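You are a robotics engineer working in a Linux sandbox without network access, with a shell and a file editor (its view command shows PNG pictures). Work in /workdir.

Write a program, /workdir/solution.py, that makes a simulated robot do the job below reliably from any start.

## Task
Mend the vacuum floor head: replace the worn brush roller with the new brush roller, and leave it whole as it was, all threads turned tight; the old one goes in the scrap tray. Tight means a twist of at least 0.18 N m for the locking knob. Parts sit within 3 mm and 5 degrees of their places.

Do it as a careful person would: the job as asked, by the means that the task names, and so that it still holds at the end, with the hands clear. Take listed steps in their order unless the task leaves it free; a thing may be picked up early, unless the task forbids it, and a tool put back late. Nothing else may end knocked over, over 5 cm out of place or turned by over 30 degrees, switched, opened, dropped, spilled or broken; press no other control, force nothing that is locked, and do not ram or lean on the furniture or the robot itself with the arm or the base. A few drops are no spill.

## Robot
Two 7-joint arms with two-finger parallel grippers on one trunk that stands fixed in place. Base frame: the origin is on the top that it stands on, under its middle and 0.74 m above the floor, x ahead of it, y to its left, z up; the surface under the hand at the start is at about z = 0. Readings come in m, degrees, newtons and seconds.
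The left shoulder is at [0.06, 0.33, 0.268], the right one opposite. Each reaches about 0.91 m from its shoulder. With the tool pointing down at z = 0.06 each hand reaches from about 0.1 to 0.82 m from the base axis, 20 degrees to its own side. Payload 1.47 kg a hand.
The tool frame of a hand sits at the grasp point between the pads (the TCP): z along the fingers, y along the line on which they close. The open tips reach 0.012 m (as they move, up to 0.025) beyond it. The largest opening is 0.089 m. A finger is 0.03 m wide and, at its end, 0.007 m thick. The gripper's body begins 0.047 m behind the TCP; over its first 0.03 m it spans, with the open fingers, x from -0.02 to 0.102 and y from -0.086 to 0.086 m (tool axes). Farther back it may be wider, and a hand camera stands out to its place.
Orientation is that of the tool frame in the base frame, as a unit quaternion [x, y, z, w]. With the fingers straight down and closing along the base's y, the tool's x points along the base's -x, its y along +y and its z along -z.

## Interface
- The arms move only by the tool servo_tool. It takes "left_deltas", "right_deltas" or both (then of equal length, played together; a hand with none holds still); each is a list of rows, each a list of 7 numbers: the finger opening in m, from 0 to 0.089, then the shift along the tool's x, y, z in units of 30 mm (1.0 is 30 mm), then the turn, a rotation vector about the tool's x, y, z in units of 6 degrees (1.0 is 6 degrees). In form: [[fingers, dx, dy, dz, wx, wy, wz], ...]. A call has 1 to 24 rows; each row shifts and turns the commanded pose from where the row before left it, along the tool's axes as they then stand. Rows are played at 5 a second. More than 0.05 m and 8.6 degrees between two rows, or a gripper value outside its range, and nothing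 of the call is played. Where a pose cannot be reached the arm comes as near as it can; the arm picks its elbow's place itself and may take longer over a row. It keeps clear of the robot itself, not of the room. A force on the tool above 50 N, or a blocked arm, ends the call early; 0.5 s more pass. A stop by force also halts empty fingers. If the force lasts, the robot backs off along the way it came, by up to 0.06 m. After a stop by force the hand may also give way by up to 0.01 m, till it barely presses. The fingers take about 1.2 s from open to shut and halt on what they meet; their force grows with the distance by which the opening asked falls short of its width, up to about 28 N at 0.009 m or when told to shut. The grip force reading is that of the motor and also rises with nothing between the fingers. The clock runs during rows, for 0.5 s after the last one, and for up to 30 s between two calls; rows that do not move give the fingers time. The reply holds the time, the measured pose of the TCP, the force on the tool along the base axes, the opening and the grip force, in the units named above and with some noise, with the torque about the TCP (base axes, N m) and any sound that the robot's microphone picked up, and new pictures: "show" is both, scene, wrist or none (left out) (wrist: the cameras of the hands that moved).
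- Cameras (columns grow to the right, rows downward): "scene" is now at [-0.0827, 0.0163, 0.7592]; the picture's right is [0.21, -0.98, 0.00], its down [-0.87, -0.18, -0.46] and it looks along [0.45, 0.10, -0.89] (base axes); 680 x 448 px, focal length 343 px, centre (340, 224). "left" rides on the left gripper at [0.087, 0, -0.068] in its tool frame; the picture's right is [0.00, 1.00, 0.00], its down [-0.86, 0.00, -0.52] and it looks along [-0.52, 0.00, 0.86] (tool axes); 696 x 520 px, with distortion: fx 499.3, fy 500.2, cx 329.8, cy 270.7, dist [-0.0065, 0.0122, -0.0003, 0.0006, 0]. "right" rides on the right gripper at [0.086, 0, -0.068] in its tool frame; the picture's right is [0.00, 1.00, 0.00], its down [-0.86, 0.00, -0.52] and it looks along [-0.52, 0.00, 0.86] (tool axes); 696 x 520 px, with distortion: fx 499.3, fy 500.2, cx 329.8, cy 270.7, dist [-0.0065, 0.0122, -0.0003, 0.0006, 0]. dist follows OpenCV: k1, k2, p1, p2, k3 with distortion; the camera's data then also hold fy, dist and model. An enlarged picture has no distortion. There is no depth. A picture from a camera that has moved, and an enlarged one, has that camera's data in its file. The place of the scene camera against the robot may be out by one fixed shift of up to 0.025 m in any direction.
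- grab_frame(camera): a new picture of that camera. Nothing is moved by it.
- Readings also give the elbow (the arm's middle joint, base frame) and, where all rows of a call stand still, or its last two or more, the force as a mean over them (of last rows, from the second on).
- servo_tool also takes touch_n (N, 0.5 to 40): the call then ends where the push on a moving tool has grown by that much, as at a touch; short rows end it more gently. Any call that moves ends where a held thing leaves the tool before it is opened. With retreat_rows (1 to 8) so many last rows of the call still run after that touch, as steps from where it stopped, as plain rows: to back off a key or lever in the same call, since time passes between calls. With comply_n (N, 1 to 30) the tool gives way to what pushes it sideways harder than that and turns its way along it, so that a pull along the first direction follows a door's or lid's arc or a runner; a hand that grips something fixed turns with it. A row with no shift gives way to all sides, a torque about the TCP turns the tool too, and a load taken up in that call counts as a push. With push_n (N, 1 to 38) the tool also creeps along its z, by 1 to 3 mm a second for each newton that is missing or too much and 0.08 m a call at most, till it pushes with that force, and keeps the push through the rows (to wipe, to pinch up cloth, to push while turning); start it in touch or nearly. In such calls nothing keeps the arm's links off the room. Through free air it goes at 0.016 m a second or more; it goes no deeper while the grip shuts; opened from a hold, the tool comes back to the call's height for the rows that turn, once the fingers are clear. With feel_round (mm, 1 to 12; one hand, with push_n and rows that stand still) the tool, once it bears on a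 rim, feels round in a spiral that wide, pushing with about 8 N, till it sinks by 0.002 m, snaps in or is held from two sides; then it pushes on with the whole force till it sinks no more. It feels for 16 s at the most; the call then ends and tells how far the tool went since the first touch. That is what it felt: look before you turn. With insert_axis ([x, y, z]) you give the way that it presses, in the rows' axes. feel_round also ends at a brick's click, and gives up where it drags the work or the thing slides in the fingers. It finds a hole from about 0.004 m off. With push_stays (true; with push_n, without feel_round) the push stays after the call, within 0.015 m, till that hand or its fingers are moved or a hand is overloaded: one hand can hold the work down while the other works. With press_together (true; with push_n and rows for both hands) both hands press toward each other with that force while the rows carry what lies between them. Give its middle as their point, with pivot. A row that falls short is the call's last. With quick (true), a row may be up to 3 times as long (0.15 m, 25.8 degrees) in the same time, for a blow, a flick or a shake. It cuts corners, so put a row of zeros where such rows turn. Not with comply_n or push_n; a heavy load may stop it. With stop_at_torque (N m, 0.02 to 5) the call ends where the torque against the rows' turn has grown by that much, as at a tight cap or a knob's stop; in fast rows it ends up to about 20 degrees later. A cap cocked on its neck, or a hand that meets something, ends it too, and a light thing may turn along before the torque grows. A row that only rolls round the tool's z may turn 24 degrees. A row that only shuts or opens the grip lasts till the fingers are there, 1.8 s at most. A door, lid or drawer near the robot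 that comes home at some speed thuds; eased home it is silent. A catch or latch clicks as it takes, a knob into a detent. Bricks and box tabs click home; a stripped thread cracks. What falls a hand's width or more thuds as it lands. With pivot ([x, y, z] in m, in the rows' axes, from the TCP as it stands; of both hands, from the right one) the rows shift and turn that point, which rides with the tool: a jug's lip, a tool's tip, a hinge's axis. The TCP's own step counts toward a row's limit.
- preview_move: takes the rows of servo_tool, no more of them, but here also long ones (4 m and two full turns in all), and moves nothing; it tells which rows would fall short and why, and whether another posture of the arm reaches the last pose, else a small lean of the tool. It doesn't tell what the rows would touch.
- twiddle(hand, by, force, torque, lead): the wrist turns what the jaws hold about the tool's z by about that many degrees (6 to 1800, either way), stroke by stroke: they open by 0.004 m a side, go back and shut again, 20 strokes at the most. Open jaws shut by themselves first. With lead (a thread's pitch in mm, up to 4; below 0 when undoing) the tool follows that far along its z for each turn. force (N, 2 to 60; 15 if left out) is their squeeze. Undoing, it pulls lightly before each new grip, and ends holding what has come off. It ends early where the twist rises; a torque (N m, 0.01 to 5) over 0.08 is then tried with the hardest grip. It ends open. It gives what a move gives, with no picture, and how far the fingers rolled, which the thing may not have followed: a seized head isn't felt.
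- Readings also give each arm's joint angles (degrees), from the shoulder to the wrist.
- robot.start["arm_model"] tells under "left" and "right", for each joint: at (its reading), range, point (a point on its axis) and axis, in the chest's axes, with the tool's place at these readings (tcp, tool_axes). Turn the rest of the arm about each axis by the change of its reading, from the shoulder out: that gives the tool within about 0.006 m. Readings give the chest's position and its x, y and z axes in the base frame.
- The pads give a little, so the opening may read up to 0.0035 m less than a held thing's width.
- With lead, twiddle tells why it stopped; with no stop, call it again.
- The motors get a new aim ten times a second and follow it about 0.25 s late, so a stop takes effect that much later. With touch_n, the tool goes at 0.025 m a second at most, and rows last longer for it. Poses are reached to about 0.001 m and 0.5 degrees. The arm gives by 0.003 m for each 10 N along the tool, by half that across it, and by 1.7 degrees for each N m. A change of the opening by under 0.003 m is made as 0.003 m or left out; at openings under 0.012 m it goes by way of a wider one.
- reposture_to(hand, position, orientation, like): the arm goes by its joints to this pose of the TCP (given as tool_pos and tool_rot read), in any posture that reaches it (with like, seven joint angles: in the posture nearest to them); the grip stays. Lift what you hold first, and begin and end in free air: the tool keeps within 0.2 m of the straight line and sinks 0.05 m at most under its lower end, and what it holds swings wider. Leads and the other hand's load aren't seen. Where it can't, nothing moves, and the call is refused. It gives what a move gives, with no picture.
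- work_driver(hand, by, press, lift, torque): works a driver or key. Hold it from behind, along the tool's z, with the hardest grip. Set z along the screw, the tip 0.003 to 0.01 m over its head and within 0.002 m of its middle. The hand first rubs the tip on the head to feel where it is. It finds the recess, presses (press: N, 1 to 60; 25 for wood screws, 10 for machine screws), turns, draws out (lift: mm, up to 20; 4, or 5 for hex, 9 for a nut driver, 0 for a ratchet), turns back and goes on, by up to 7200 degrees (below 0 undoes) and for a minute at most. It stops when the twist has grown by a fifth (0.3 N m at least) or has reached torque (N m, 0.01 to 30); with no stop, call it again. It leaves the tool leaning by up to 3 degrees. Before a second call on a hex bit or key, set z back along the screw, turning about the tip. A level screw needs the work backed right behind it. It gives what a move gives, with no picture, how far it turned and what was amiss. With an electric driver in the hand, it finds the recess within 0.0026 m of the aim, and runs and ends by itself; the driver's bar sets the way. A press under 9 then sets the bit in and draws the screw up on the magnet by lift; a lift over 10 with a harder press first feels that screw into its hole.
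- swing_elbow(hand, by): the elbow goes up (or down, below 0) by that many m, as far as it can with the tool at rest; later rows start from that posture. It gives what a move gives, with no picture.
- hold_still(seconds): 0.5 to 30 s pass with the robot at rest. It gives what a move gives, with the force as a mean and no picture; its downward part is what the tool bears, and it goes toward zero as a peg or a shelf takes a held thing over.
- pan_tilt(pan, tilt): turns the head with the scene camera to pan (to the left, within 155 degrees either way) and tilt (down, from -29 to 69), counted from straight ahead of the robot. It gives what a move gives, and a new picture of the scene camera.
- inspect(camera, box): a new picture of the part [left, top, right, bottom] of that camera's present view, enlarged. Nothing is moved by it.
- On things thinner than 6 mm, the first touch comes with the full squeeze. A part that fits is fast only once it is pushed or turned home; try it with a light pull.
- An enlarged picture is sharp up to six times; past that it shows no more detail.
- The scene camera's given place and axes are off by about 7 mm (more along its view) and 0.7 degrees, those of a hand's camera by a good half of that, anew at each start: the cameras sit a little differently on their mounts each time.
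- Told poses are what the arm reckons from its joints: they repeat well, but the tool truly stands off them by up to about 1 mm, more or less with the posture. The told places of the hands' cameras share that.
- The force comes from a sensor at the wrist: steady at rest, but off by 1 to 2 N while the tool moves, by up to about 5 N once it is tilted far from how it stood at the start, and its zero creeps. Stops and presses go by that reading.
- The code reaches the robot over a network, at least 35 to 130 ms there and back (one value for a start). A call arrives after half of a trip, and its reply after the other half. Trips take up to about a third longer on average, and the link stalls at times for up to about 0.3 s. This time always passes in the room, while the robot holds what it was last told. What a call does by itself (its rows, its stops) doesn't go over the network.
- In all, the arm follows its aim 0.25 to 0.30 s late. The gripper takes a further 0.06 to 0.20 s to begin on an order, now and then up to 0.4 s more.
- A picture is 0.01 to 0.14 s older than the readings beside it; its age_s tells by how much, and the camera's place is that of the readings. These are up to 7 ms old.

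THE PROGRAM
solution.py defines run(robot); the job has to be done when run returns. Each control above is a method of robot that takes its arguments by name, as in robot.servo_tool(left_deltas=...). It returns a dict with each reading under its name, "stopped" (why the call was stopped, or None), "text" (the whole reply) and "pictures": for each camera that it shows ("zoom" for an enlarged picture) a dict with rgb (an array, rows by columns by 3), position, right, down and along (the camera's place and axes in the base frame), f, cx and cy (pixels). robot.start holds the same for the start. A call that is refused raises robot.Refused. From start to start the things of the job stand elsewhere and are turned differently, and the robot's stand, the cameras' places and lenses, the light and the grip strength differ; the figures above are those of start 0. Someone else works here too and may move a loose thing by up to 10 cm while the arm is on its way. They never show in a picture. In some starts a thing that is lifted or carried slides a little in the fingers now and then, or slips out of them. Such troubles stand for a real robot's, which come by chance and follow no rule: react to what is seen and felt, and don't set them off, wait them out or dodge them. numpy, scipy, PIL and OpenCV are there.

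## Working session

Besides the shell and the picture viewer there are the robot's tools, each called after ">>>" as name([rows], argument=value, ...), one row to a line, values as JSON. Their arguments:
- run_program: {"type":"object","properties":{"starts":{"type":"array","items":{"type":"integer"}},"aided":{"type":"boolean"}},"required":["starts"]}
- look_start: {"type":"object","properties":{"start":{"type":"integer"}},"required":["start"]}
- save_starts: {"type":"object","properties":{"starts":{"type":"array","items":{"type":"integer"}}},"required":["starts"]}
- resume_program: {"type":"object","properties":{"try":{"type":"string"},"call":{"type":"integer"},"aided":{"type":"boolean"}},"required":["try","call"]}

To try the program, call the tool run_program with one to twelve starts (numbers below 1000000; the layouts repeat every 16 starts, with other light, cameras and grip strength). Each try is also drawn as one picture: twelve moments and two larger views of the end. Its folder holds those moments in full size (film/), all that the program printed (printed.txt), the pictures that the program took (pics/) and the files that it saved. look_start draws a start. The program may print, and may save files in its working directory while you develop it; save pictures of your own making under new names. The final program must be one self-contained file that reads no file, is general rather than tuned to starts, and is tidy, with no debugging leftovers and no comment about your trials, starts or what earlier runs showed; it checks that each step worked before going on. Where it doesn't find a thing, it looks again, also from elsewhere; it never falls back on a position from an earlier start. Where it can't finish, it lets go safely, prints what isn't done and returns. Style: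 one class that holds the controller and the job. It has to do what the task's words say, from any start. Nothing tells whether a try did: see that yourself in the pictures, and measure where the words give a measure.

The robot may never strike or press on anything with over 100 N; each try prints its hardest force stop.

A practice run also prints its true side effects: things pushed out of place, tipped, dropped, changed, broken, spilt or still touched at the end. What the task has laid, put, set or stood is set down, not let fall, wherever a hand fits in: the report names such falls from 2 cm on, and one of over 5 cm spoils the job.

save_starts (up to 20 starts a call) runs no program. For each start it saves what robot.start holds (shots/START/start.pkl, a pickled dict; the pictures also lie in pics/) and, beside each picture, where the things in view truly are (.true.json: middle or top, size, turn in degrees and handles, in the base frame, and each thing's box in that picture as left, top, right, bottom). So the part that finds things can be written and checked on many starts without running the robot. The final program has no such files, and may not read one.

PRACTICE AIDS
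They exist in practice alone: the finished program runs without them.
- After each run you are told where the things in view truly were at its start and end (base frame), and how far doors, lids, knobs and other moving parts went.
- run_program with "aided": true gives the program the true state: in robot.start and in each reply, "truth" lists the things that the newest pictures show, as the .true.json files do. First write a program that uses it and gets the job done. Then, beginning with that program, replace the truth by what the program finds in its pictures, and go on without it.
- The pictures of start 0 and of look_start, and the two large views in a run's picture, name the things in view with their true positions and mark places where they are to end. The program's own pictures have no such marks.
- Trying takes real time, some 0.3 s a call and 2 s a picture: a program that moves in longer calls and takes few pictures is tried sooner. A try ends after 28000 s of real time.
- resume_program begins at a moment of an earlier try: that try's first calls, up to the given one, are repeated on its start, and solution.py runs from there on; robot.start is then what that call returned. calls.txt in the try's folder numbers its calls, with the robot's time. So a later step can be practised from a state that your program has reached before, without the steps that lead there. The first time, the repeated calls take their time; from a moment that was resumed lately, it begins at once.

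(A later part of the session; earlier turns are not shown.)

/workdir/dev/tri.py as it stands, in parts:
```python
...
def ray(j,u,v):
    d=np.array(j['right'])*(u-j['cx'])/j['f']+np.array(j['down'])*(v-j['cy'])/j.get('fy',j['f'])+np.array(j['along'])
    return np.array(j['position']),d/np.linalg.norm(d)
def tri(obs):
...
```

View /workdir/pics/a.png

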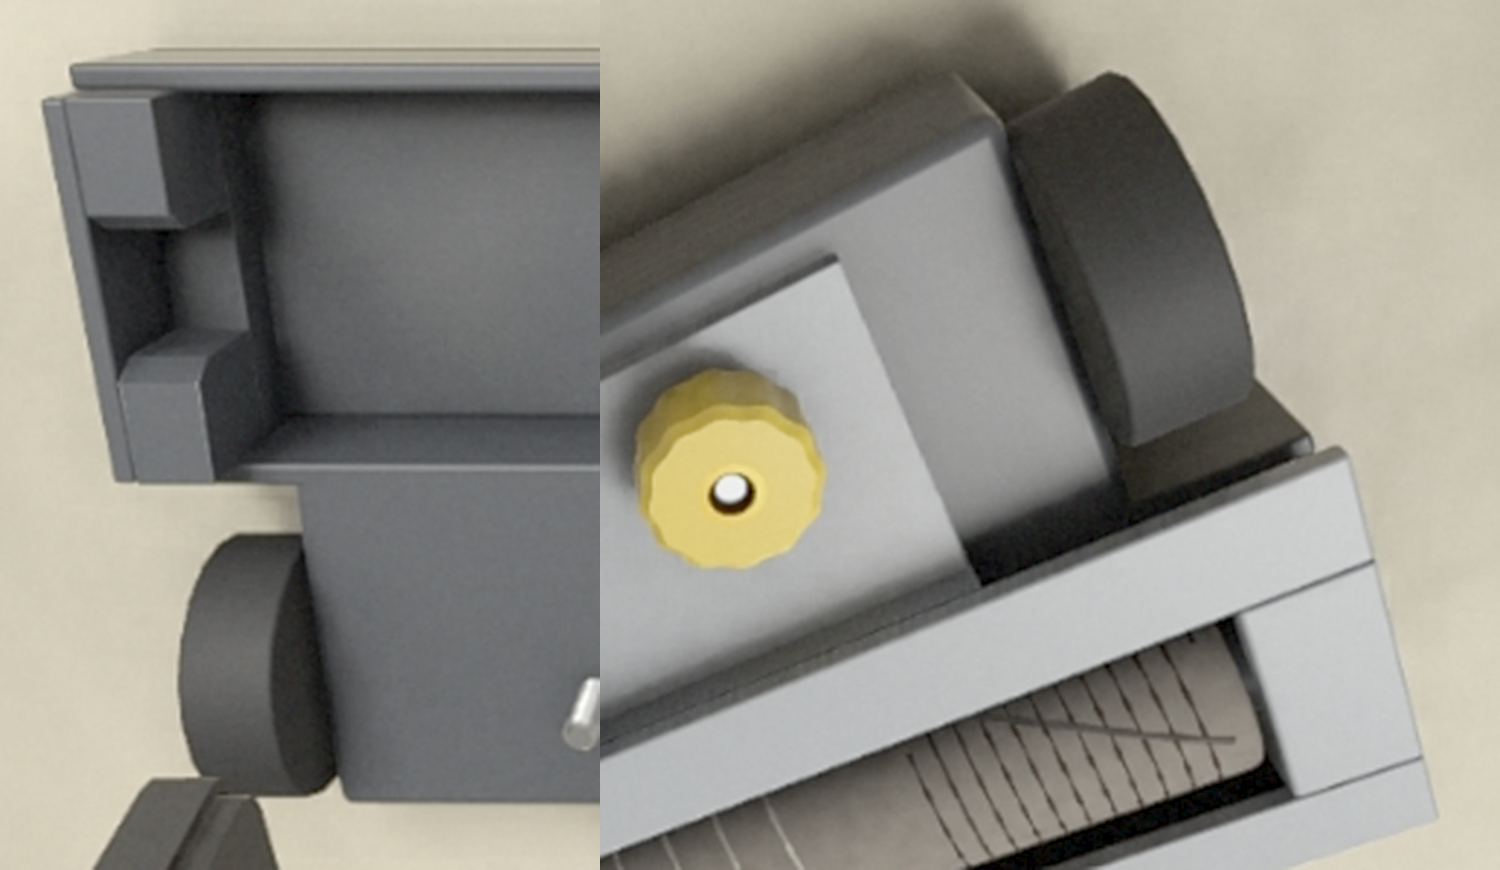

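```bash
cd /workdir; cat > dev/vis.py <<'EOF'
import itertools
from types import SimpleNamespace

import cv2
import numpy as np
from scipy.optimize import least_squares
from scipy.spatial.transform import Rotation

TABLE, BODY, PLATE, YELLOW, ORANGE, WORN, STEEL, RED, HOLE, HIDDEN = range(10)
COLOURS = np.array([[196, 186, 150], [62, 63, 68], [150, 153, 156], [220, 185, 45], [190, 85, 25], [115, 103, 88],
                    [140, 142, 146], [150, 35, 35], [62, 63, 68], [40, 40, 40]], np.float32)


def block(colour, x, y, z):
    return colour, np.array(list(itertools.product(x, y, z))) / 1000


def drum(colour, axis, span, centre, radius):
    a = np.linspace(0, 2 * np.pi, 24, endpoint=False)
    ring = np.c_[np.cos(a), np.sin(a)] * radius + centre
    return colour, np.vstack([np.insert(ring, axis, end, axis=1) for end in span]) / 1000


def frame(pose):
    """Pose (x, y, z in m; yaw, pitch, roll in degrees) as a 4 x 4 matrix."""
    m = np.eye(4)
    m[:3, :3] = Rotation.from_euler("ZYX", pose[3:], degrees=True).as_matrix()
    m[:3, 3] = pose[:3]
    return m


def apply(m, points):
    return np.asarray(points, float) @ m[:3, :3].T + m[:3, 3]


def placed(solids, pose):
    m = frame(pose)
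    return [(colour, apply(m, corners)) for colour, corners in solids]


def features(rgb):
    """Log brightness and two log colour ratios: shading changes only the first."""
    r, g, b = np.moveaxis(np.log(np.float32(rgb) + 16), -1, 0)
    return np.stack([(r + g + b) / 3, 2 * (r - g), 2 * (g - b)], -1)


SHADES = features(COLOURS)


def make_view(picture, tool, gap, fix):
    k = np.array([[picture["f"], 0, picture["cx"]], [0, picture.get("fy", picture["f"]), picture["cy"]], [0, 0, 1]])
    rgb = cv2.undistort(np.asarray(picture["rgb"]), k, np.array(picture.get("dist", np.zeros(5)), float))
    told = np.eye(4)
    told[:3] = np.column_stack([picture[key] for key in ("right", "down", "along", "position")])
    view = SimpleNamespace(rgb=rgb, k=k, told=told, fix=fix, tool=tool,
                           feat=features(cv2.GaussianBlur(np.float32(rgb), (0, 0), 0.8)))
    view.hidden = np.ones(rgb.shape[:2], np.uint8)
    view.hidden[4:-4, 4:-4] = 0
    tip, half = 1000 * tip_reach(gap), 500 * gap
    for side in (-1, 1):
        for colour, corners in (block(0, (-17, 17), (side * (half - 1.5), side * (half + 10)), (tip + 1.5, tip - 60)),
                                block(0, (-17, 17), (side * half, side * (half + 17)), (tip - 18, tip - 60)),
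                                block(0, (-12, 12), (side * half, side * (half + 30)), (tip - 40, tip - 60))):
            cv2.fillConvexPoly(view.hidden, np.int32(cv2.convexHull(np.float32(project(view, apply(tool, corners))))), 1)
    return view


def tip_reach(gap):
    """How far the finger tips stand beyond the TCP at this opening."""
    return np.sqrt(0.055 ** 2 - (gap / 2 - 0.009) ** 2) - 0.0295


def camera(view, fix=None):
    return view.told @ frame(view.fix if fix is None else fix)


def project(view, points, fix=None):
    c = camera(view, fix)
    p = (points - c[:3, 3]) @ c[:3, :3] @ view.k.T
    return p[..., :2] / np.maximum(p[..., 2:], 0.01)


def pick(image, pixels, nearest=False):
    p = np.float32(pixels)
    return cv2.remap(image, p[..., 0], p[..., 1], cv2.INTER_NEAREST if nearest else cv2.INTER_LINEAR,
                     borderMode=cv2.BORDER_REPLICATE)


def paint(solids, to_pixels, shape):
    """Draws the solids in their order: an image of colour numbers and each solid's outline (corner numbers)."""
    labels, outlines = np.zeros(shape, np.uint8), []
    for colour, corners in solids:
        p = np.float32(np.clip(to_pixels(corners), -3000, 3000))
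        hull = cv2.convexHull(p, returnPoints=False)[:, 0]
        cv2.fillConvexPoly(labels, np.int32(np.round(p[hull] * 16)), colour, shift=4)
        outlines.append(hull)
    return labels, outlines


def find_edges(view, solids, pose, behind, before, reach):
    """Points of the thing's outline, their normals in the picture and the nearest picture edges of the right colours."""
    own = placed(solids, pose)
    labels, outlines = paint(list(behind) + own + list(before), lambda p: project(view, p), view.hidden.shape)
    labels[view.hidden > 0] = HIDDEN
    a, b, colour = (np.concatenate(column) for column in zip(*(
        (corners[hull], corners[np.roll(hull, -1)], np.full(len(hull), c))
        for (c, corners), hull in zip(solids, outlines[len(behind):]))))
    m = frame(pose)
    along = project(view, apply(m, b)) - project(view, apply(m, a))
    length = np.linalg.norm(along, axis=1) + 1e-9
    count = np.where(length > 1, np.clip(np.round(length / 6), 1, 150), 0).astype(int)
    edge = np.repeat(np.arange(len(a)), count)
    share = (np.arange(len(edge)) - np.repeat(np.cumsum(count) - count, count) + 0.5) / count[edge]
    points = a[edge] + (b - a)[edge] * share[:, None]
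    normals = (along[:, ::-1] * (1, -1) / length[:, None])[edge]
    pixels = project(view, apply(m, points))
    if not len(points):
        return points, normals, pixels, np.zeros(0, bool)
    inner, outer, farther = pick(labels, pixels + normals * np.array([-2, 2, 4])[:, None, None], nearest=True)
    keep = (inner == colour[edge]) & (outer != inner) & (outer == farther) & (outer != HIDDEN)
    keep &= ~np.isin(outer, [c for c, _ in before if c not in colour])
    step = SHADES[inner] - SHADES[outer]
    keep &= np.linalg.norm(step, axis=1) > 0.3
    points, normals, pixels, step = points[keep], normals[keep], pixels[keep], step[keep]
    if not len(points):
        return points, normals, pixels, np.zeros(0, bool)
    step[np.linalg.norm(step[:, 1:], axis=1) > 1.2 * abs(step[:, 0]), 0] = 0
    size = np.linalg.norm(step, axis=1, keepdims=True)
    offsets = np.arange(-reach - 2, reach + 3)
    line = pixels[:, None] + normals[:, None] * offsets[:, None]
    side = normals[:, None, ::-1] * (1, -1)
    profile = np.einsum("nsc,nc->ns", sum(pick(view.feat, line + side * t) for t in (-2, 0, 2)) / 3, step / size ** 2)
    slope = profile[:, :-2] - profile[:, 2:]
    peak = (slope[:, 1:-1] >= slope[:, :-2]) & (slope[:, 1:-1] > slope[:, 2:])
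    merit = peak * np.minimum(slope[:, 1:-1], 0.6) * (1 - 0.5 * (offsets[2:-2] / reach) ** 2)
    best = merit.argmax(1)
    low, top, high = (slope[np.arange(len(best)), best + i] for i in range(3))
    shift = offsets[2:-2][best] + np.clip((high - low) / (4 * top - 2 * low - 2 * high + 1e-9), -0.5, 0.5)
    return points, normals, pixels + normals * shift[:, None], (merit.max(1) > 0.09) & (top > 0.14)


def fit(views, solids, pose, slack, behind=(), before=(), reaches=(10, 5, 3), calibrate=False):
    """Moves a model onto the edges in the views. slack tells how free each number of the pose is (0: fixed).
    Returns the pose, the share of the outline that was found in place and how many outline points were in view."""
    pose, slack = np.array(pose, float), np.array(slack, float)
    start, fix, free = pose.copy(), views[0].fix, slack > 0
    fix_slack = np.array([0.005, 0.005, 0.01, 0.6, 0.6, 0.6])
    for reach in reaches:
        edges = [find_edges(view, solids, pose, behind, before, reach) for view in views]
        total = sum(len(found) for *_, found in edges)
        if sum(found.sum() for *_, found in edges) < 12:
            return pose, 0.0, total

        def unpack(x):
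            p = start.copy()
            p[free] += x[:free.sum()] * slack[free]
            return p, x[-6:] * fix_slack if calibrate else None

        def misfit(x):
            p, f = unpack(x)
            m = frame(p)
            return np.concatenate([((project(view, apply(m, points[ok]), f) - seen[ok]) * normals[ok]).sum(1)
                                   for view, (points, normals, seen, ok) in zip(views, edges)] + [0.5 * x])

        x = np.r_[(pose - start)[free] / slack[free], fix / fix_slack if calibrate else []]
        result = least_squares(misfit, x, loss="cauchy", f_scale=reach / 4, max_nfev=15)
        pose, better = unpack(result.x)
        if calibrate:
            fix[:] = better
    return pose, float((abs(result.fun[:-len(x)]) < 1.5).sum() / total), total
EOF
cat > dev/dims.py <<'EOF'
import sys; sys.path.insert(0,'dev')
from vis import *
import json,pickle,glob
from PIL import Image
D0=dict(tx0=-108,tx1=-42,ty=122,ey=125,tz=42,dx=24,dy=100,dz=28,wx=-3,wr=24,wy0=101,wy1=118,nx=85,nr=14,nz=20,cx=45,cr=17,
 fx0=-110,fx1=-37,fy=125,fz0=43,fz1=46,ix0=-96,ix1=-55.5,iy=106,bx=18,by=75,bz0=28.,bz1=32,kr=12.7,kz0=32,kz1=46,ky=50,lip=30,sr=3,sz=42,rl=105,rr=18,rx=-75,rz=26)
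def body(d):
    d=SimpleNamespace(**d)
    return [drum(BODY,0,(d.cx,d.nx),(0,d.nz),d.nr),drum(PLATE,0,(d.dx,d.cx),(0,d.nz),d.cr),block(BODY,(d.tx1,d.dx),(-d.dy,d.dy),(0,d.dz)),
      drum(BODY,1,(d.wy0,d.wy1),(d.wx,d.wr),d.wr),drum(BODY,1,(-d.wy0,-d.wy1),(d.wx,d.wr),d.wr),
      block(BODY,(d.tx0,d.tx1),(-d.ty,d.ty),(0,d.tz)),block(BODY,(d.tx0+3,d.tx1-3),(-d.ey,d.ey),(0,d.tz))]
def plate(d):
    d=SimpleNamespace(**d); z=(d.fz0,d.fz1)
    return [block(PLATE,(d.fx1,d.bx),(-d.by,d.by),(d.bz0,d.bz1)),block(PLATE,(d.fx1-2,d.fx1),(-d.by,d.by),(d.bz0,d.fz1)),block(PLATE,(d.fx0,d.ix0),(-d.fy,d.fy),z),block(PLATE,(d.ix1,d.fx1),(-d.fy,d.fy),z),
       block(PLATE,(d.fx0,d.fx1),(d.iy,d.fy),z),block(PLATE,(d.fx0,d.fx1),(-d.iy,-d.fy),z)]
def knobs(d):
    d=SimpleNamespace(**d); return [drum(YELLOW,2,(d.kz0,d.kz1),(0,s*d.ky),d.kr) for s in (-1,1)]
def load(f,fix,gap=0.0887):
    j=json.load(open(f+'.json')); j['rgb']=np.array(Image.open(f+'.png').convert('RGB'))
    told=np.eye(4); told[:3]=np.column_stack([j[k] for k in ('right','down','along','position')])
    M=np.eye(4); M[:3]=np.column_stack([[0,1,0],[-0.856,0,-0.517],[-0.517,0,0.856],[0.087,0,-0.068]])
    return make_view(j,told@np.linalg.inv(M),gap,fix)
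def fromlog(l,fix):
    T=np.eye(4); T[:3,:3]=l['pose'][1]; T[:3,3]=l['pose'][0]
    return make_view(l['pic'],T,l['gap'],fix)
def overlay(v,solids,pose,behind=(),before=(),sc=1):
    im=cv2.resize(v.rgb,None,fx=sc,fy=sc,interpolation=cv2.INTER_CUBIC)
    cs,_=cv2.findContours(cv2.resize(v.hidden,None,fx=sc,fy=sc),cv2.RETR_LIST,cv2.CHAIN_APPROX_SIMPLE); cv2.drawContours(im,cs,-1,(0,160,255),1)
    P,N,S,ok=find_edges(v,solids,pose,behind,before,3)
    px=project(v,apply(frame(pose),P))
    for p,s,o in zip(px,S,ok):
        c=(0,255,0) if o and np.linalg.norm(p-s)<1.5 else (255,0,0) if o else (255,0,255)
        cv2.circle(im,tuple(np.int32(((p+.5)*sc-.5)*16)),16,c,-1,cv2.LINE_AA,4)
    return im
def save(ims,cols,f='pics/a.png',sc=1):
    ims=list(ims)+[ims[0]*0]*(-len(ims)%cols)
    W=np.vstack([np.hstack(ims[i:i+cols]) for i in range(0,len(ims),cols)])
    Image.fromarray(cv2.resize(W,None,fx=sc,fy=sc,interpolation=cv2.INTER_AREA)).save(f)
FLAT=(0.02,0.02,0,10,0,0)
if __name__=='__main__':
    fix=np.zeros(6)
    V=[load(f'runs/003_start0/pics/{n}_right',fix) for n in ('004','005','007','008','009')]
    M=body(D0)+plate(D0)+knobs(D0)
    import time; t=time.time()
    p,s,n=fit(V,M,[0.315,0.05,0,-47,0,0],FLAT,reaches=(20,12,6,3,3),calibrate=True)
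    print(p,s,n,fix,time.time()-t)
    V2=[load(f'runs/008_start0/pics/{n}_right',fix) for n in ('181','182','183','184','186')]
    p2,s,n=fit(V2,body(D0),[0.315,0.046,0,-48,0,0],FLAT); print(p2,s,n)
    save([overlay(V[i],M,p) for i in (0,2,3,4)]+[overlay(V2[i],body(D0),p2) for i in (1,3)],2)
EOF
python3 dev/dims.py
```

```text
[  0.31565842   0.04823078   0.         -48.14546629   0.
   0.        ] 0.5942839391115253 3219 [ 0.00335356 -0.00233604 -0.00820323  1.20263296 -0.60399377 -0.37580619] 0.1857130527496338
[ 3.14959426e-01  4.43876766e-02  0.00000000e+00 -4.92411757e+01
  0.00000000e+00  0.00000000e+00] 0.5691980127750177 1409
```

View /workdir/pics/a.png

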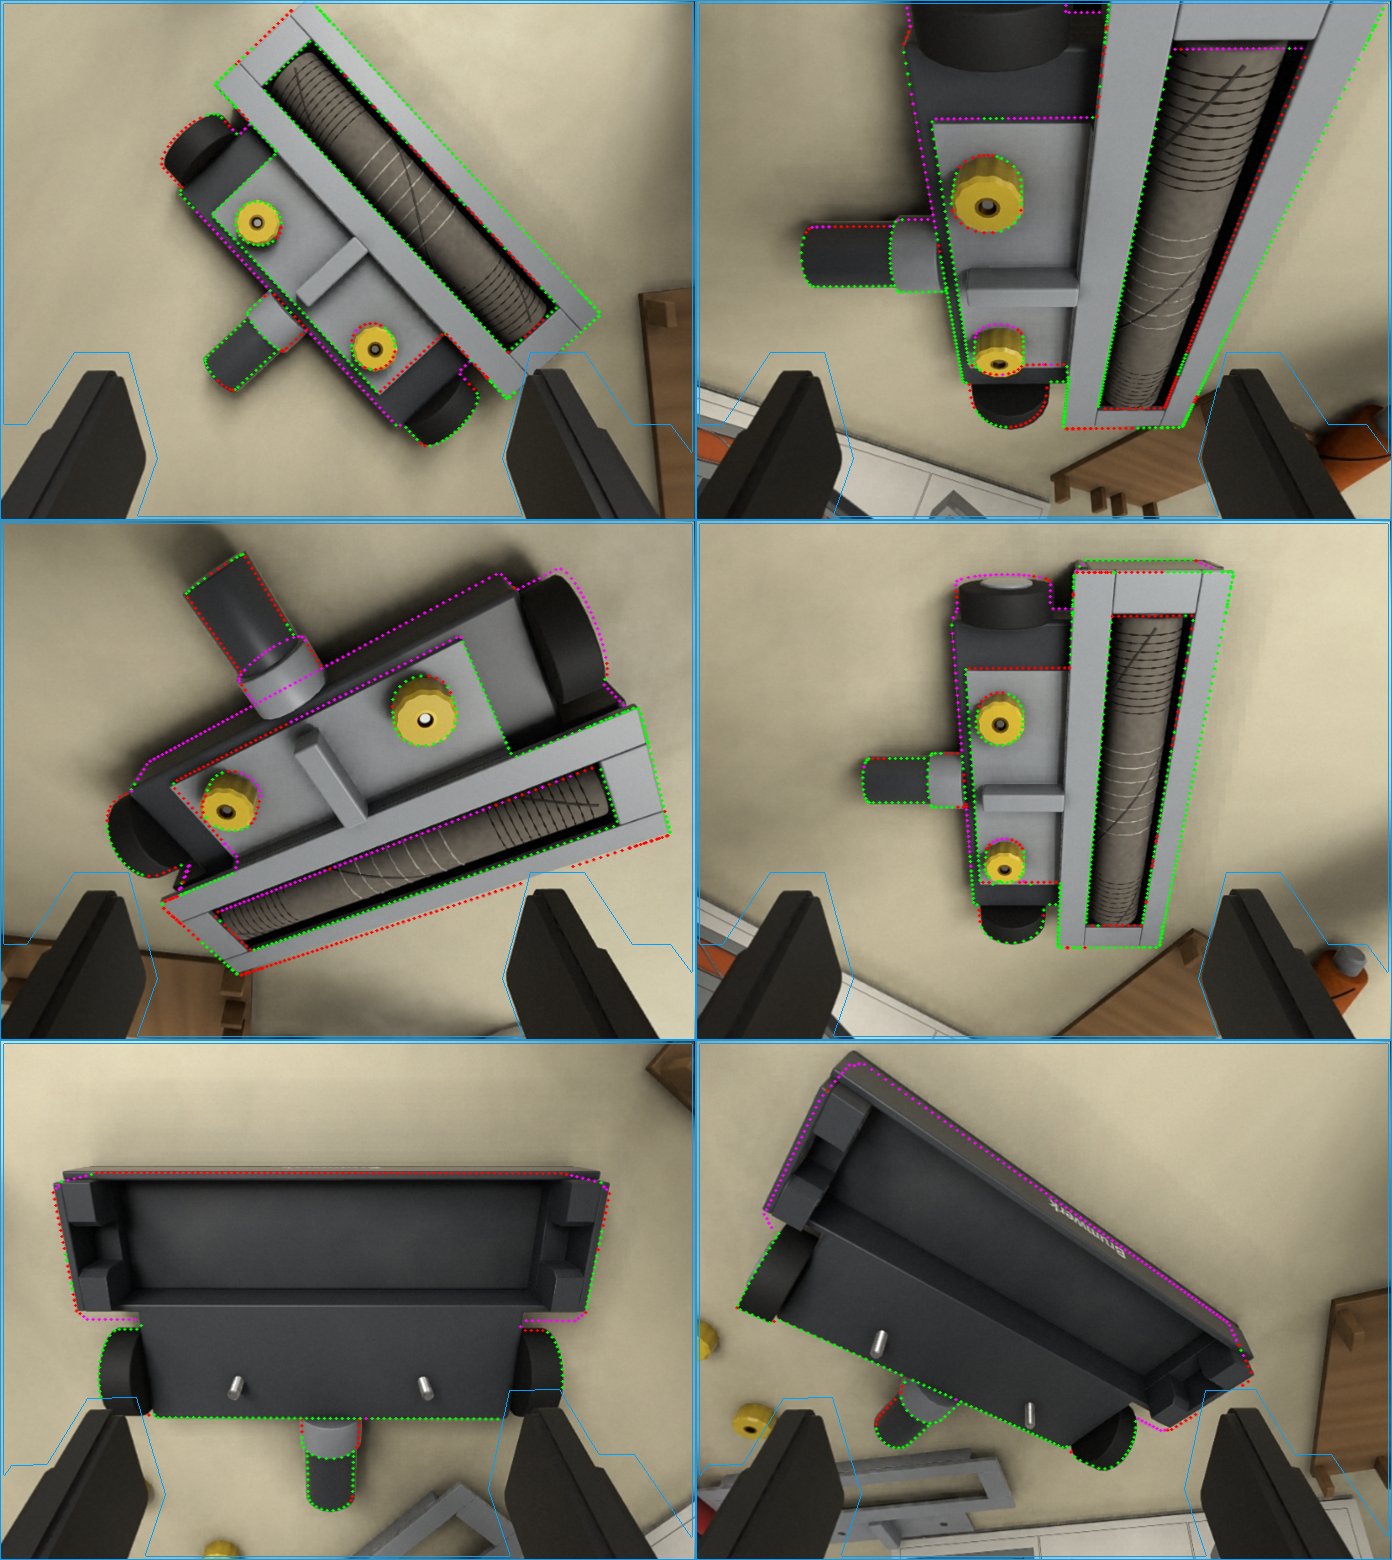

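```bash
cd /workdir && ls && ls dev runs
```

```text
dev
pics
runs
shots
solution.py
start0
dev:
base.py
dims.py
e1.py
e2.py
e3.py
e4.py
e5.py
e6.py
e7.py
kin.py
mont.py
tri.py
vis.py

runs:
002_start1
003_start0
004_start0
005_start0
006_start0
007_start0
008_start0
010_start2
010_start4
011_start1
011_start10
011_start11
011_start12
011_start13
011_start15
011_start3
011_start5
011_start6
011_start7
011_start8
011_start9
```

```bash
cd /workdir && cat dev/vis.py && cat dev/dims.py
```

```text
import itertools
from types import SimpleNamespace

import cv2
import numpy as np
from scipy.optimize import least_squares
from scipy.spatial.transform import Rotation

TABLE, BODY, PLATE, YELLOW, ORANGE, WORN, STEEL, RED, HOLE, HIDDEN = range(10)
COLOURS = np.array([[196, 186, 150], [62, 63, 68], [150, 153, 156], [220, 185, 45], [190, 85, 25], [115, 103, 88],
                    [140, 142, 146], [150, 35, 35], [62, 63, 68], [40, 40, 40]], np.float32)


def block(colour, x, y, z):
    return colour, np.array(list(itertools.product(x, y, z))) / 1000


def drum(colour, axis, span, centre, radius):
    a = np.linspace(0, 2 * np.pi, 24, endpoint=False)
    ring = np.c_[np.cos(a), np.sin(a)] * radius + centre
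    return colour, np.vstack([np.insert(ring, axis, end, axis=1) for end in span]) / 1000


def frame(pose):
    """Pose (x, y, z in m; yaw, pitch, roll in degrees) as a 4 x 4 matrix."""
    m = np.eye(4)
    m[:3, :3] = Rotation.from_euler("ZYX", pose[3:], degrees=True).as_matrix()
    m[:3, 3] = pose[:3]
    return m


def apply(m, points):
    return np.asarray(points, float) @ m[:3, :3].T + m[:3, 3]


def placed(solids, pose):
    m = frame(pose)
    return [(colour, apply(m, corners)) for colour, corners in solids]


def features(rgb):
    """Log brightness and two log colour ratios: shading changes only the first."""
    r, g, b = np.moveaxis(np.log(np.float32(rgb) + 16), -1, 0)
    return np.stack([(r + g + b) / 3, 2 * (r - g), 2 * (g - b)], -1)


SHADES = features(COLOURS)


def make_view(picture, tool, gap, fix):
    k = np.array([[picture["f"], 0, picture["cx"]], [0, picture.get("fy", picture["f"]), picture["cy"]], [0, 0, 1]])
    rgb = cv2.undistort(np.asarray(picture["rgb"]), k, np.array(picture.get("dist", np.zeros(5)), float))
    told = np.eye(4)
    told[:3] = np.column_stack([picture[key] for key in ("right", "down", "along", "position")])
    view = SimpleNamespace(rgb=rgb, k=k, told=told, fix=fix, tool=tool,
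                           feat=features(cv2.GaussianBlur(np.float32(rgb), (0, 0), 0.8)))
    view.hidden = np.ones(rgb.shape[:2], np.uint8)
    view.hidden[4:-4, 4:-4] = 0
    tip, half = 1000 * tip_reach(gap), 500 * gap
    for side in (-1, 1):
        for colour, corners in (block(0, (-17, 17), (side * (half - 1.5), side * (half + 10)), (tip + 1.5, tip - 60)),
                                block(0, (-17, 17), (side * half, side * (half + 17)), (tip - 18, tip - 60)),
                                block(0, (-12, 12), (side * half, side * (half + 30)), (tip - 40, tip - 60))):
            cv2.fillConvexPoly(view.hidden, np.int32(cv2.convexHull(np.float32(project(view, apply(tool, corners))))), 1)
    return view


def tip_reach(gap):
    """How far the finger tips stand beyond the TCP at this opening."""
    return np.sqrt(0.055 ** 2 - (gap / 2 - 0.009) ** 2) - 0.0295


def camera(view, fix=None):
    return view.told @ frame(view.fix if fix is None else fix)


def project(view, points, fix=None):
    c = camera(view, fix)
    p = (points - c[:3, 3]) @ c[:3, :3] @ view.k.T
    return p[..., :2] / np.maximum(p[..., 2:], 0.01)


def pick(image, pixels, nearest=False):
    p = np.float32(pixels)
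    return cv2.remap(image, p[..., 0], p[..., 1], cv2.INTER_NEAREST if nearest else cv2.INTER_LINEAR,
                     borderMode=cv2.BORDER_REPLICATE)


def paint(solids, to_pixels, shape):
    """Draws the solids in their order: an image of colour numbers and each solid's outline (corner numbers)."""
    labels, outlines = np.zeros(shape, np.uint8), []
    for colour, corners in solids:
        p = np.float32(np.clip(to_pixels(corners), -3000, 3000))
        hull = cv2.convexHull(p, returnPoints=False)[:, 0]
        cv2.fillConvexPoly(labels, np.int32(np.round(p[hull] * 16)), colour, shift=4)
        outlines.append(hull)
    return labels, outlines


def find_edges(view, solids, pose, behind, before, reach):
    """Points of the thing's outline, their normals in the picture and the nearest picture edges of the right colours."""
    own = placed(solids, pose)
    labels, outlines = paint(list(behind) + own + list(before), lambda p: project(view, p), view.hidden.shape)
    labels[view.hidden > 0] = HIDDEN
    a, b, colour = (np.concatenate(column) for column in zip(*(
        (corners[hull], corners[np.roll(hull, -1)], np.full(len(hull), c))
        for (c, corners), hull in zip(solids, outlines[len(behind):]))))
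    m = frame(pose)
    along = project(view, apply(m, b)) - project(view, apply(m, a))
    length = np.linalg.norm(along, axis=1) + 1e-9
    count = np.where(length > 1, np.clip(np.round(length / 6), 1, 150), 0).astype(int)
    edge = np.repeat(np.arange(len(a)), count)
    share = (np.arange(len(edge)) - np.repeat(np.cumsum(count) - count, count) + 0.5) / count[edge]
    points = a[edge] + (b - a)[edge] * share[:, None]
    normals = (along[:, ::-1] * (1, -1) / length[:, None])[edge]
    pixels = project(view, apply(m, points))
    if not len(points):
        return points, normals, pixels, np.zeros(0, bool)
    inner, outer, farther = pick(labels, pixels + normals * np.array([-2, 2, 4])[:, None, None], nearest=True)
    keep = (inner == colour[edge]) & (outer != inner) & (outer == farther) & (outer != HIDDEN)
    keep &= ~np.isin(outer, [c for c, _ in before if c not in colour])
    step = SHADES[inner] - SHADES[outer]
    keep &= np.linalg.norm(step, axis=1) > 0.3
    points, normals, pixels, step = points[keep], normals[keep], pixels[keep], step[keep]
    if not len(points):
        return points, normals, pixels, np.zeros(0, bool)
    step[np.linalg.norm(step[:, 1:], axis=1) > 1.2 * abs(step[:, 0]), 0] = 0
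    size = np.linalg.norm(step, axis=1, keepdims=True)
    offsets = np.arange(-reach - 2, reach + 3)
    line = pixels[:, None] + normals[:, None] * offsets[:, None]
    side = normals[:, None, ::-1] * (1, -1)
    profile = np.einsum("nsc,nc->ns", sum(pick(view.feat, line + side * t) for t in (-2, 0, 2)) / 3, step / size ** 2)
    slope = profile[:, :-2] - profile[:, 2:]
    peak = (slope[:, 1:-1] >= slope[:, :-2]) & (slope[:, 1:-1] > slope[:, 2:])
    merit = peak * np.minimum(slope[:, 1:-1], 0.6) * (1 - 0.5 * (offsets[2:-2] / reach) ** 2)
    best = merit.argmax(1)
    low, top, high = (slope[np.arange(len(best)), best + i] for i in range(3))
    shift = offsets[2:-2][best] + np.clip((high - low) / (4 * top - 2 * low - 2 * high + 1e-9), -0.5, 0.5)
    return points, normals, pixels + normals * shift[:, None], (merit.max(1) > 0.09) & (top > 0.14)


def fit(views, solids, pose, slack, behind=(), before=(), reaches=(10, 5, 3), calibrate=False):
    """Moves a model onto the edges in the views. slack tells how free each number of the pose is (0: fixed).
    Returns the pose, the share of the outline that was found in place and how many outline points were in view."""
    pose, slack = np.array(pose, float), np.array(slack, float)
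    start, fix, free = pose.copy(), views[0].fix, slack > 0
    fix_slack = np.array([0.005, 0.005, 0.01, 0.6, 0.6, 0.6])
    for reach in reaches:
        edges = [find_edges(view, solids, pose, behind, before, reach) for view in views]
        total = sum(len(found) for *_, found in edges)
        if sum(found.sum() for *_, found in edges) < 12:
            return pose, 0.0, total

        def unpack(x):
            p = start.copy()
            p[free] += x[:free.sum()] * slack[free]
            return p, x[-6:] * fix_slack if calibrate else None

        def misfit(x):
            p, f = unpack(x)
            m = frame(p)
            return np.concatenate([((project(view, apply(m, points[ok]), f) - seen[ok]) * normals[ok]).sum(1)
                                   for view, (points, normals, seen, ok) in zip(views, edges)] + [0.5 * x])

        x = np.r_[(pose - start)[free] / slack[free], fix / fix_slack if calibrate else []]
        result = least_squares(misfit, x, loss="cauchy", f_scale=reach / 4, max_nfev=15)
        pose, better = unpack(result.x)
        if calibrate:
            fix[:] = better
    return pose, float((abs(result.fun[:-len(x)]) < 1.5).sum() / total), total
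import sys; sys.path.insert(0,'dev')
from vis import *
import json,pickle,glob
from PIL import Image
D0=dict(tx0=-108,tx1=-42,ty=122,ey=125,tz=42,dx=24,dy=100,dz=28,wx=-3,wr=24,wy0=101,wy1=118,nx=85,nr=14,nz=20,cx=45,cr=17,
 fx0=-110,fx1=-37,fy=125,fz0=43,fz1=46,ix0=-96,ix1=-55.5,iy=106,bx=18,by=75,bz0=28.,bz1=32,kr=12.7,kz0=32,kz1=46,ky=50,lip=30,sr=3,sz=42,rl=105,rr=18,rx=-75,rz=26)
def body(d):
    d=SimpleNamespace(**d)
    return [drum(BODY,0,(d.cx,d.nx),(0,d.nz),d.nr),drum(PLATE,0,(d.dx,d.cx),(0,d.nz),d.cr),block(BODY,(d.tx1,d.dx),(-d.dy,d.dy),(0,d.dz)),
      drum(BODY,1,(d.wy0,d.wy1),(d.wx,d.wr),d.wr),drum(BODY,1,(-d.wy0,-d.wy1),(d.wx,d.wr),d.wr),
      block(BODY,(d.tx0,d.tx1),(-d.ty,d.ty),(0,d.tz)),block(BODY,(d.tx0+3,d.tx1-3),(-d.ey,d.ey),(0,d.tz))]
def plate(d):
    d=SimpleNamespace(**d); z=(d.fz0,d.fz1)
    return [block(PLATE,(d.fx1,d.bx),(-d.by,d.by),(d.bz0,d.bz1)),block(PLATE,(d.fx1-2,d.fx1),(-d.by,d.by),(d.bz0,d.fz1)),block(PLATE,(d.fx0,d.ix0),(-d.fy,d.fy),z),block(PLATE,(d.ix1,d.fx1),(-d.fy,d.fy),z),
       block(PLATE,(d.fx0,d.fx1),(d.iy,d.fy),z),block(PLATE,(d.fx0,d.fx1),(-d.iy,-d.fy),z)]
def knobs(d):
    d=SimpleNamespace(**d); return [drum(YELLOW,2,(d.kz0,d.kz1),(0,s*d.ky),d.kr) for s in (-1,1)]
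def load(f,fix,gap=0.0887):
    j=json.load(open(f+'.json')); j['rgb']=np.array(Image.open(f+'.png').convert('RGB'))
    told=np.eye(4); told[:3]=np.column_stack([j[k] for k in ('right','down','along','position')])
    M=np.eye(4); M[:3]=np.column_stack([[0,1,0],[-0.856,0,-0.517],[-0.517,0,0.856],[0.087,0,-0.068]])
    return make_view(j,told@np.linalg.inv(M),gap,fix)
def fromlog(l,fix):
    T=np.eye(4); T[:3,:3]=l['pose'][1]; T[:3,3]=l['pose'][0]
    return make_view(l['pic'],T,l['gap'],fix)
def overlay(v,solids,pose,behind=(),before=(),sc=1):
    im=cv2.resize(v.rgb,None,fx=sc,fy=sc,interpolation=cv2.INTER_CUBIC)
    cs,_=cv2.findContours(cv2.resize(v.hidden,None,fx=sc,fy=sc),cv2.RETR_LIST,cv2.CHAIN_APPROX_SIMPLE); cv2.drawContours(im,cs,-1,(0,160,255),1)
    P,N,S,ok=find_edges(v,solids,pose,behind,before,3)
    px=project(v,apply(frame(pose),P))
    for p,s,o in zip(px,S,ok):
        c=(0,255,0) if o and np.linalg.norm(p-s)<1.5 else (255,0,0) if o else (255,0,255)
        cv2.circle(im,tuple(np.int32(((p+.5)*sc-.5)*16)),16,c,-1,cv2.LINE_AA,4)
    return im
def save(ims,cols,f='pics/a.png',sc=1):
    ims=list(ims)+[ims[0]*0]*(-len(ims)%cols)
    W=np.vstack([np.hstack(ims[i:i+cols]) for i in range(0,len(ims),cols)])
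    Image.fromarray(cv2.resize(W,None,fx=sc,fy=sc,interpolation=cv2.INTER_AREA)).save(f)
FLAT=(0.02,0.02,0,10,0,0)
if __name__=='__main__':
    fix=np.zeros(6)
    V=[load(f'runs/003_start0/pics/{n}_right',fix) for n in ('004','005','007','008','009')]
    M=body(D0)+plate(D0)+knobs(D0)
    import time; t=time.time()
    p,s,n=fit(V,M,[0.315,0.05,0,-47,0,0],FLAT,reaches=(20,12,6,3,3),calibrate=True)
    print(p,s,n,fix,time.time()-t)
    V2=[load(f'runs/008_start0/pics/{n}_right',fix) for n in ('181','182','183','184','186')]
    p2,s,n=fit(V2,body(D0),[0.315,0.046,0,-48,0,0],FLAT); print(p2,s,n)
    save([overlay(V[i],M,p) for i in (0,2,3,4)]+[overlay(V2[i],body(D0),p2) for i in (1,3)],2)
```

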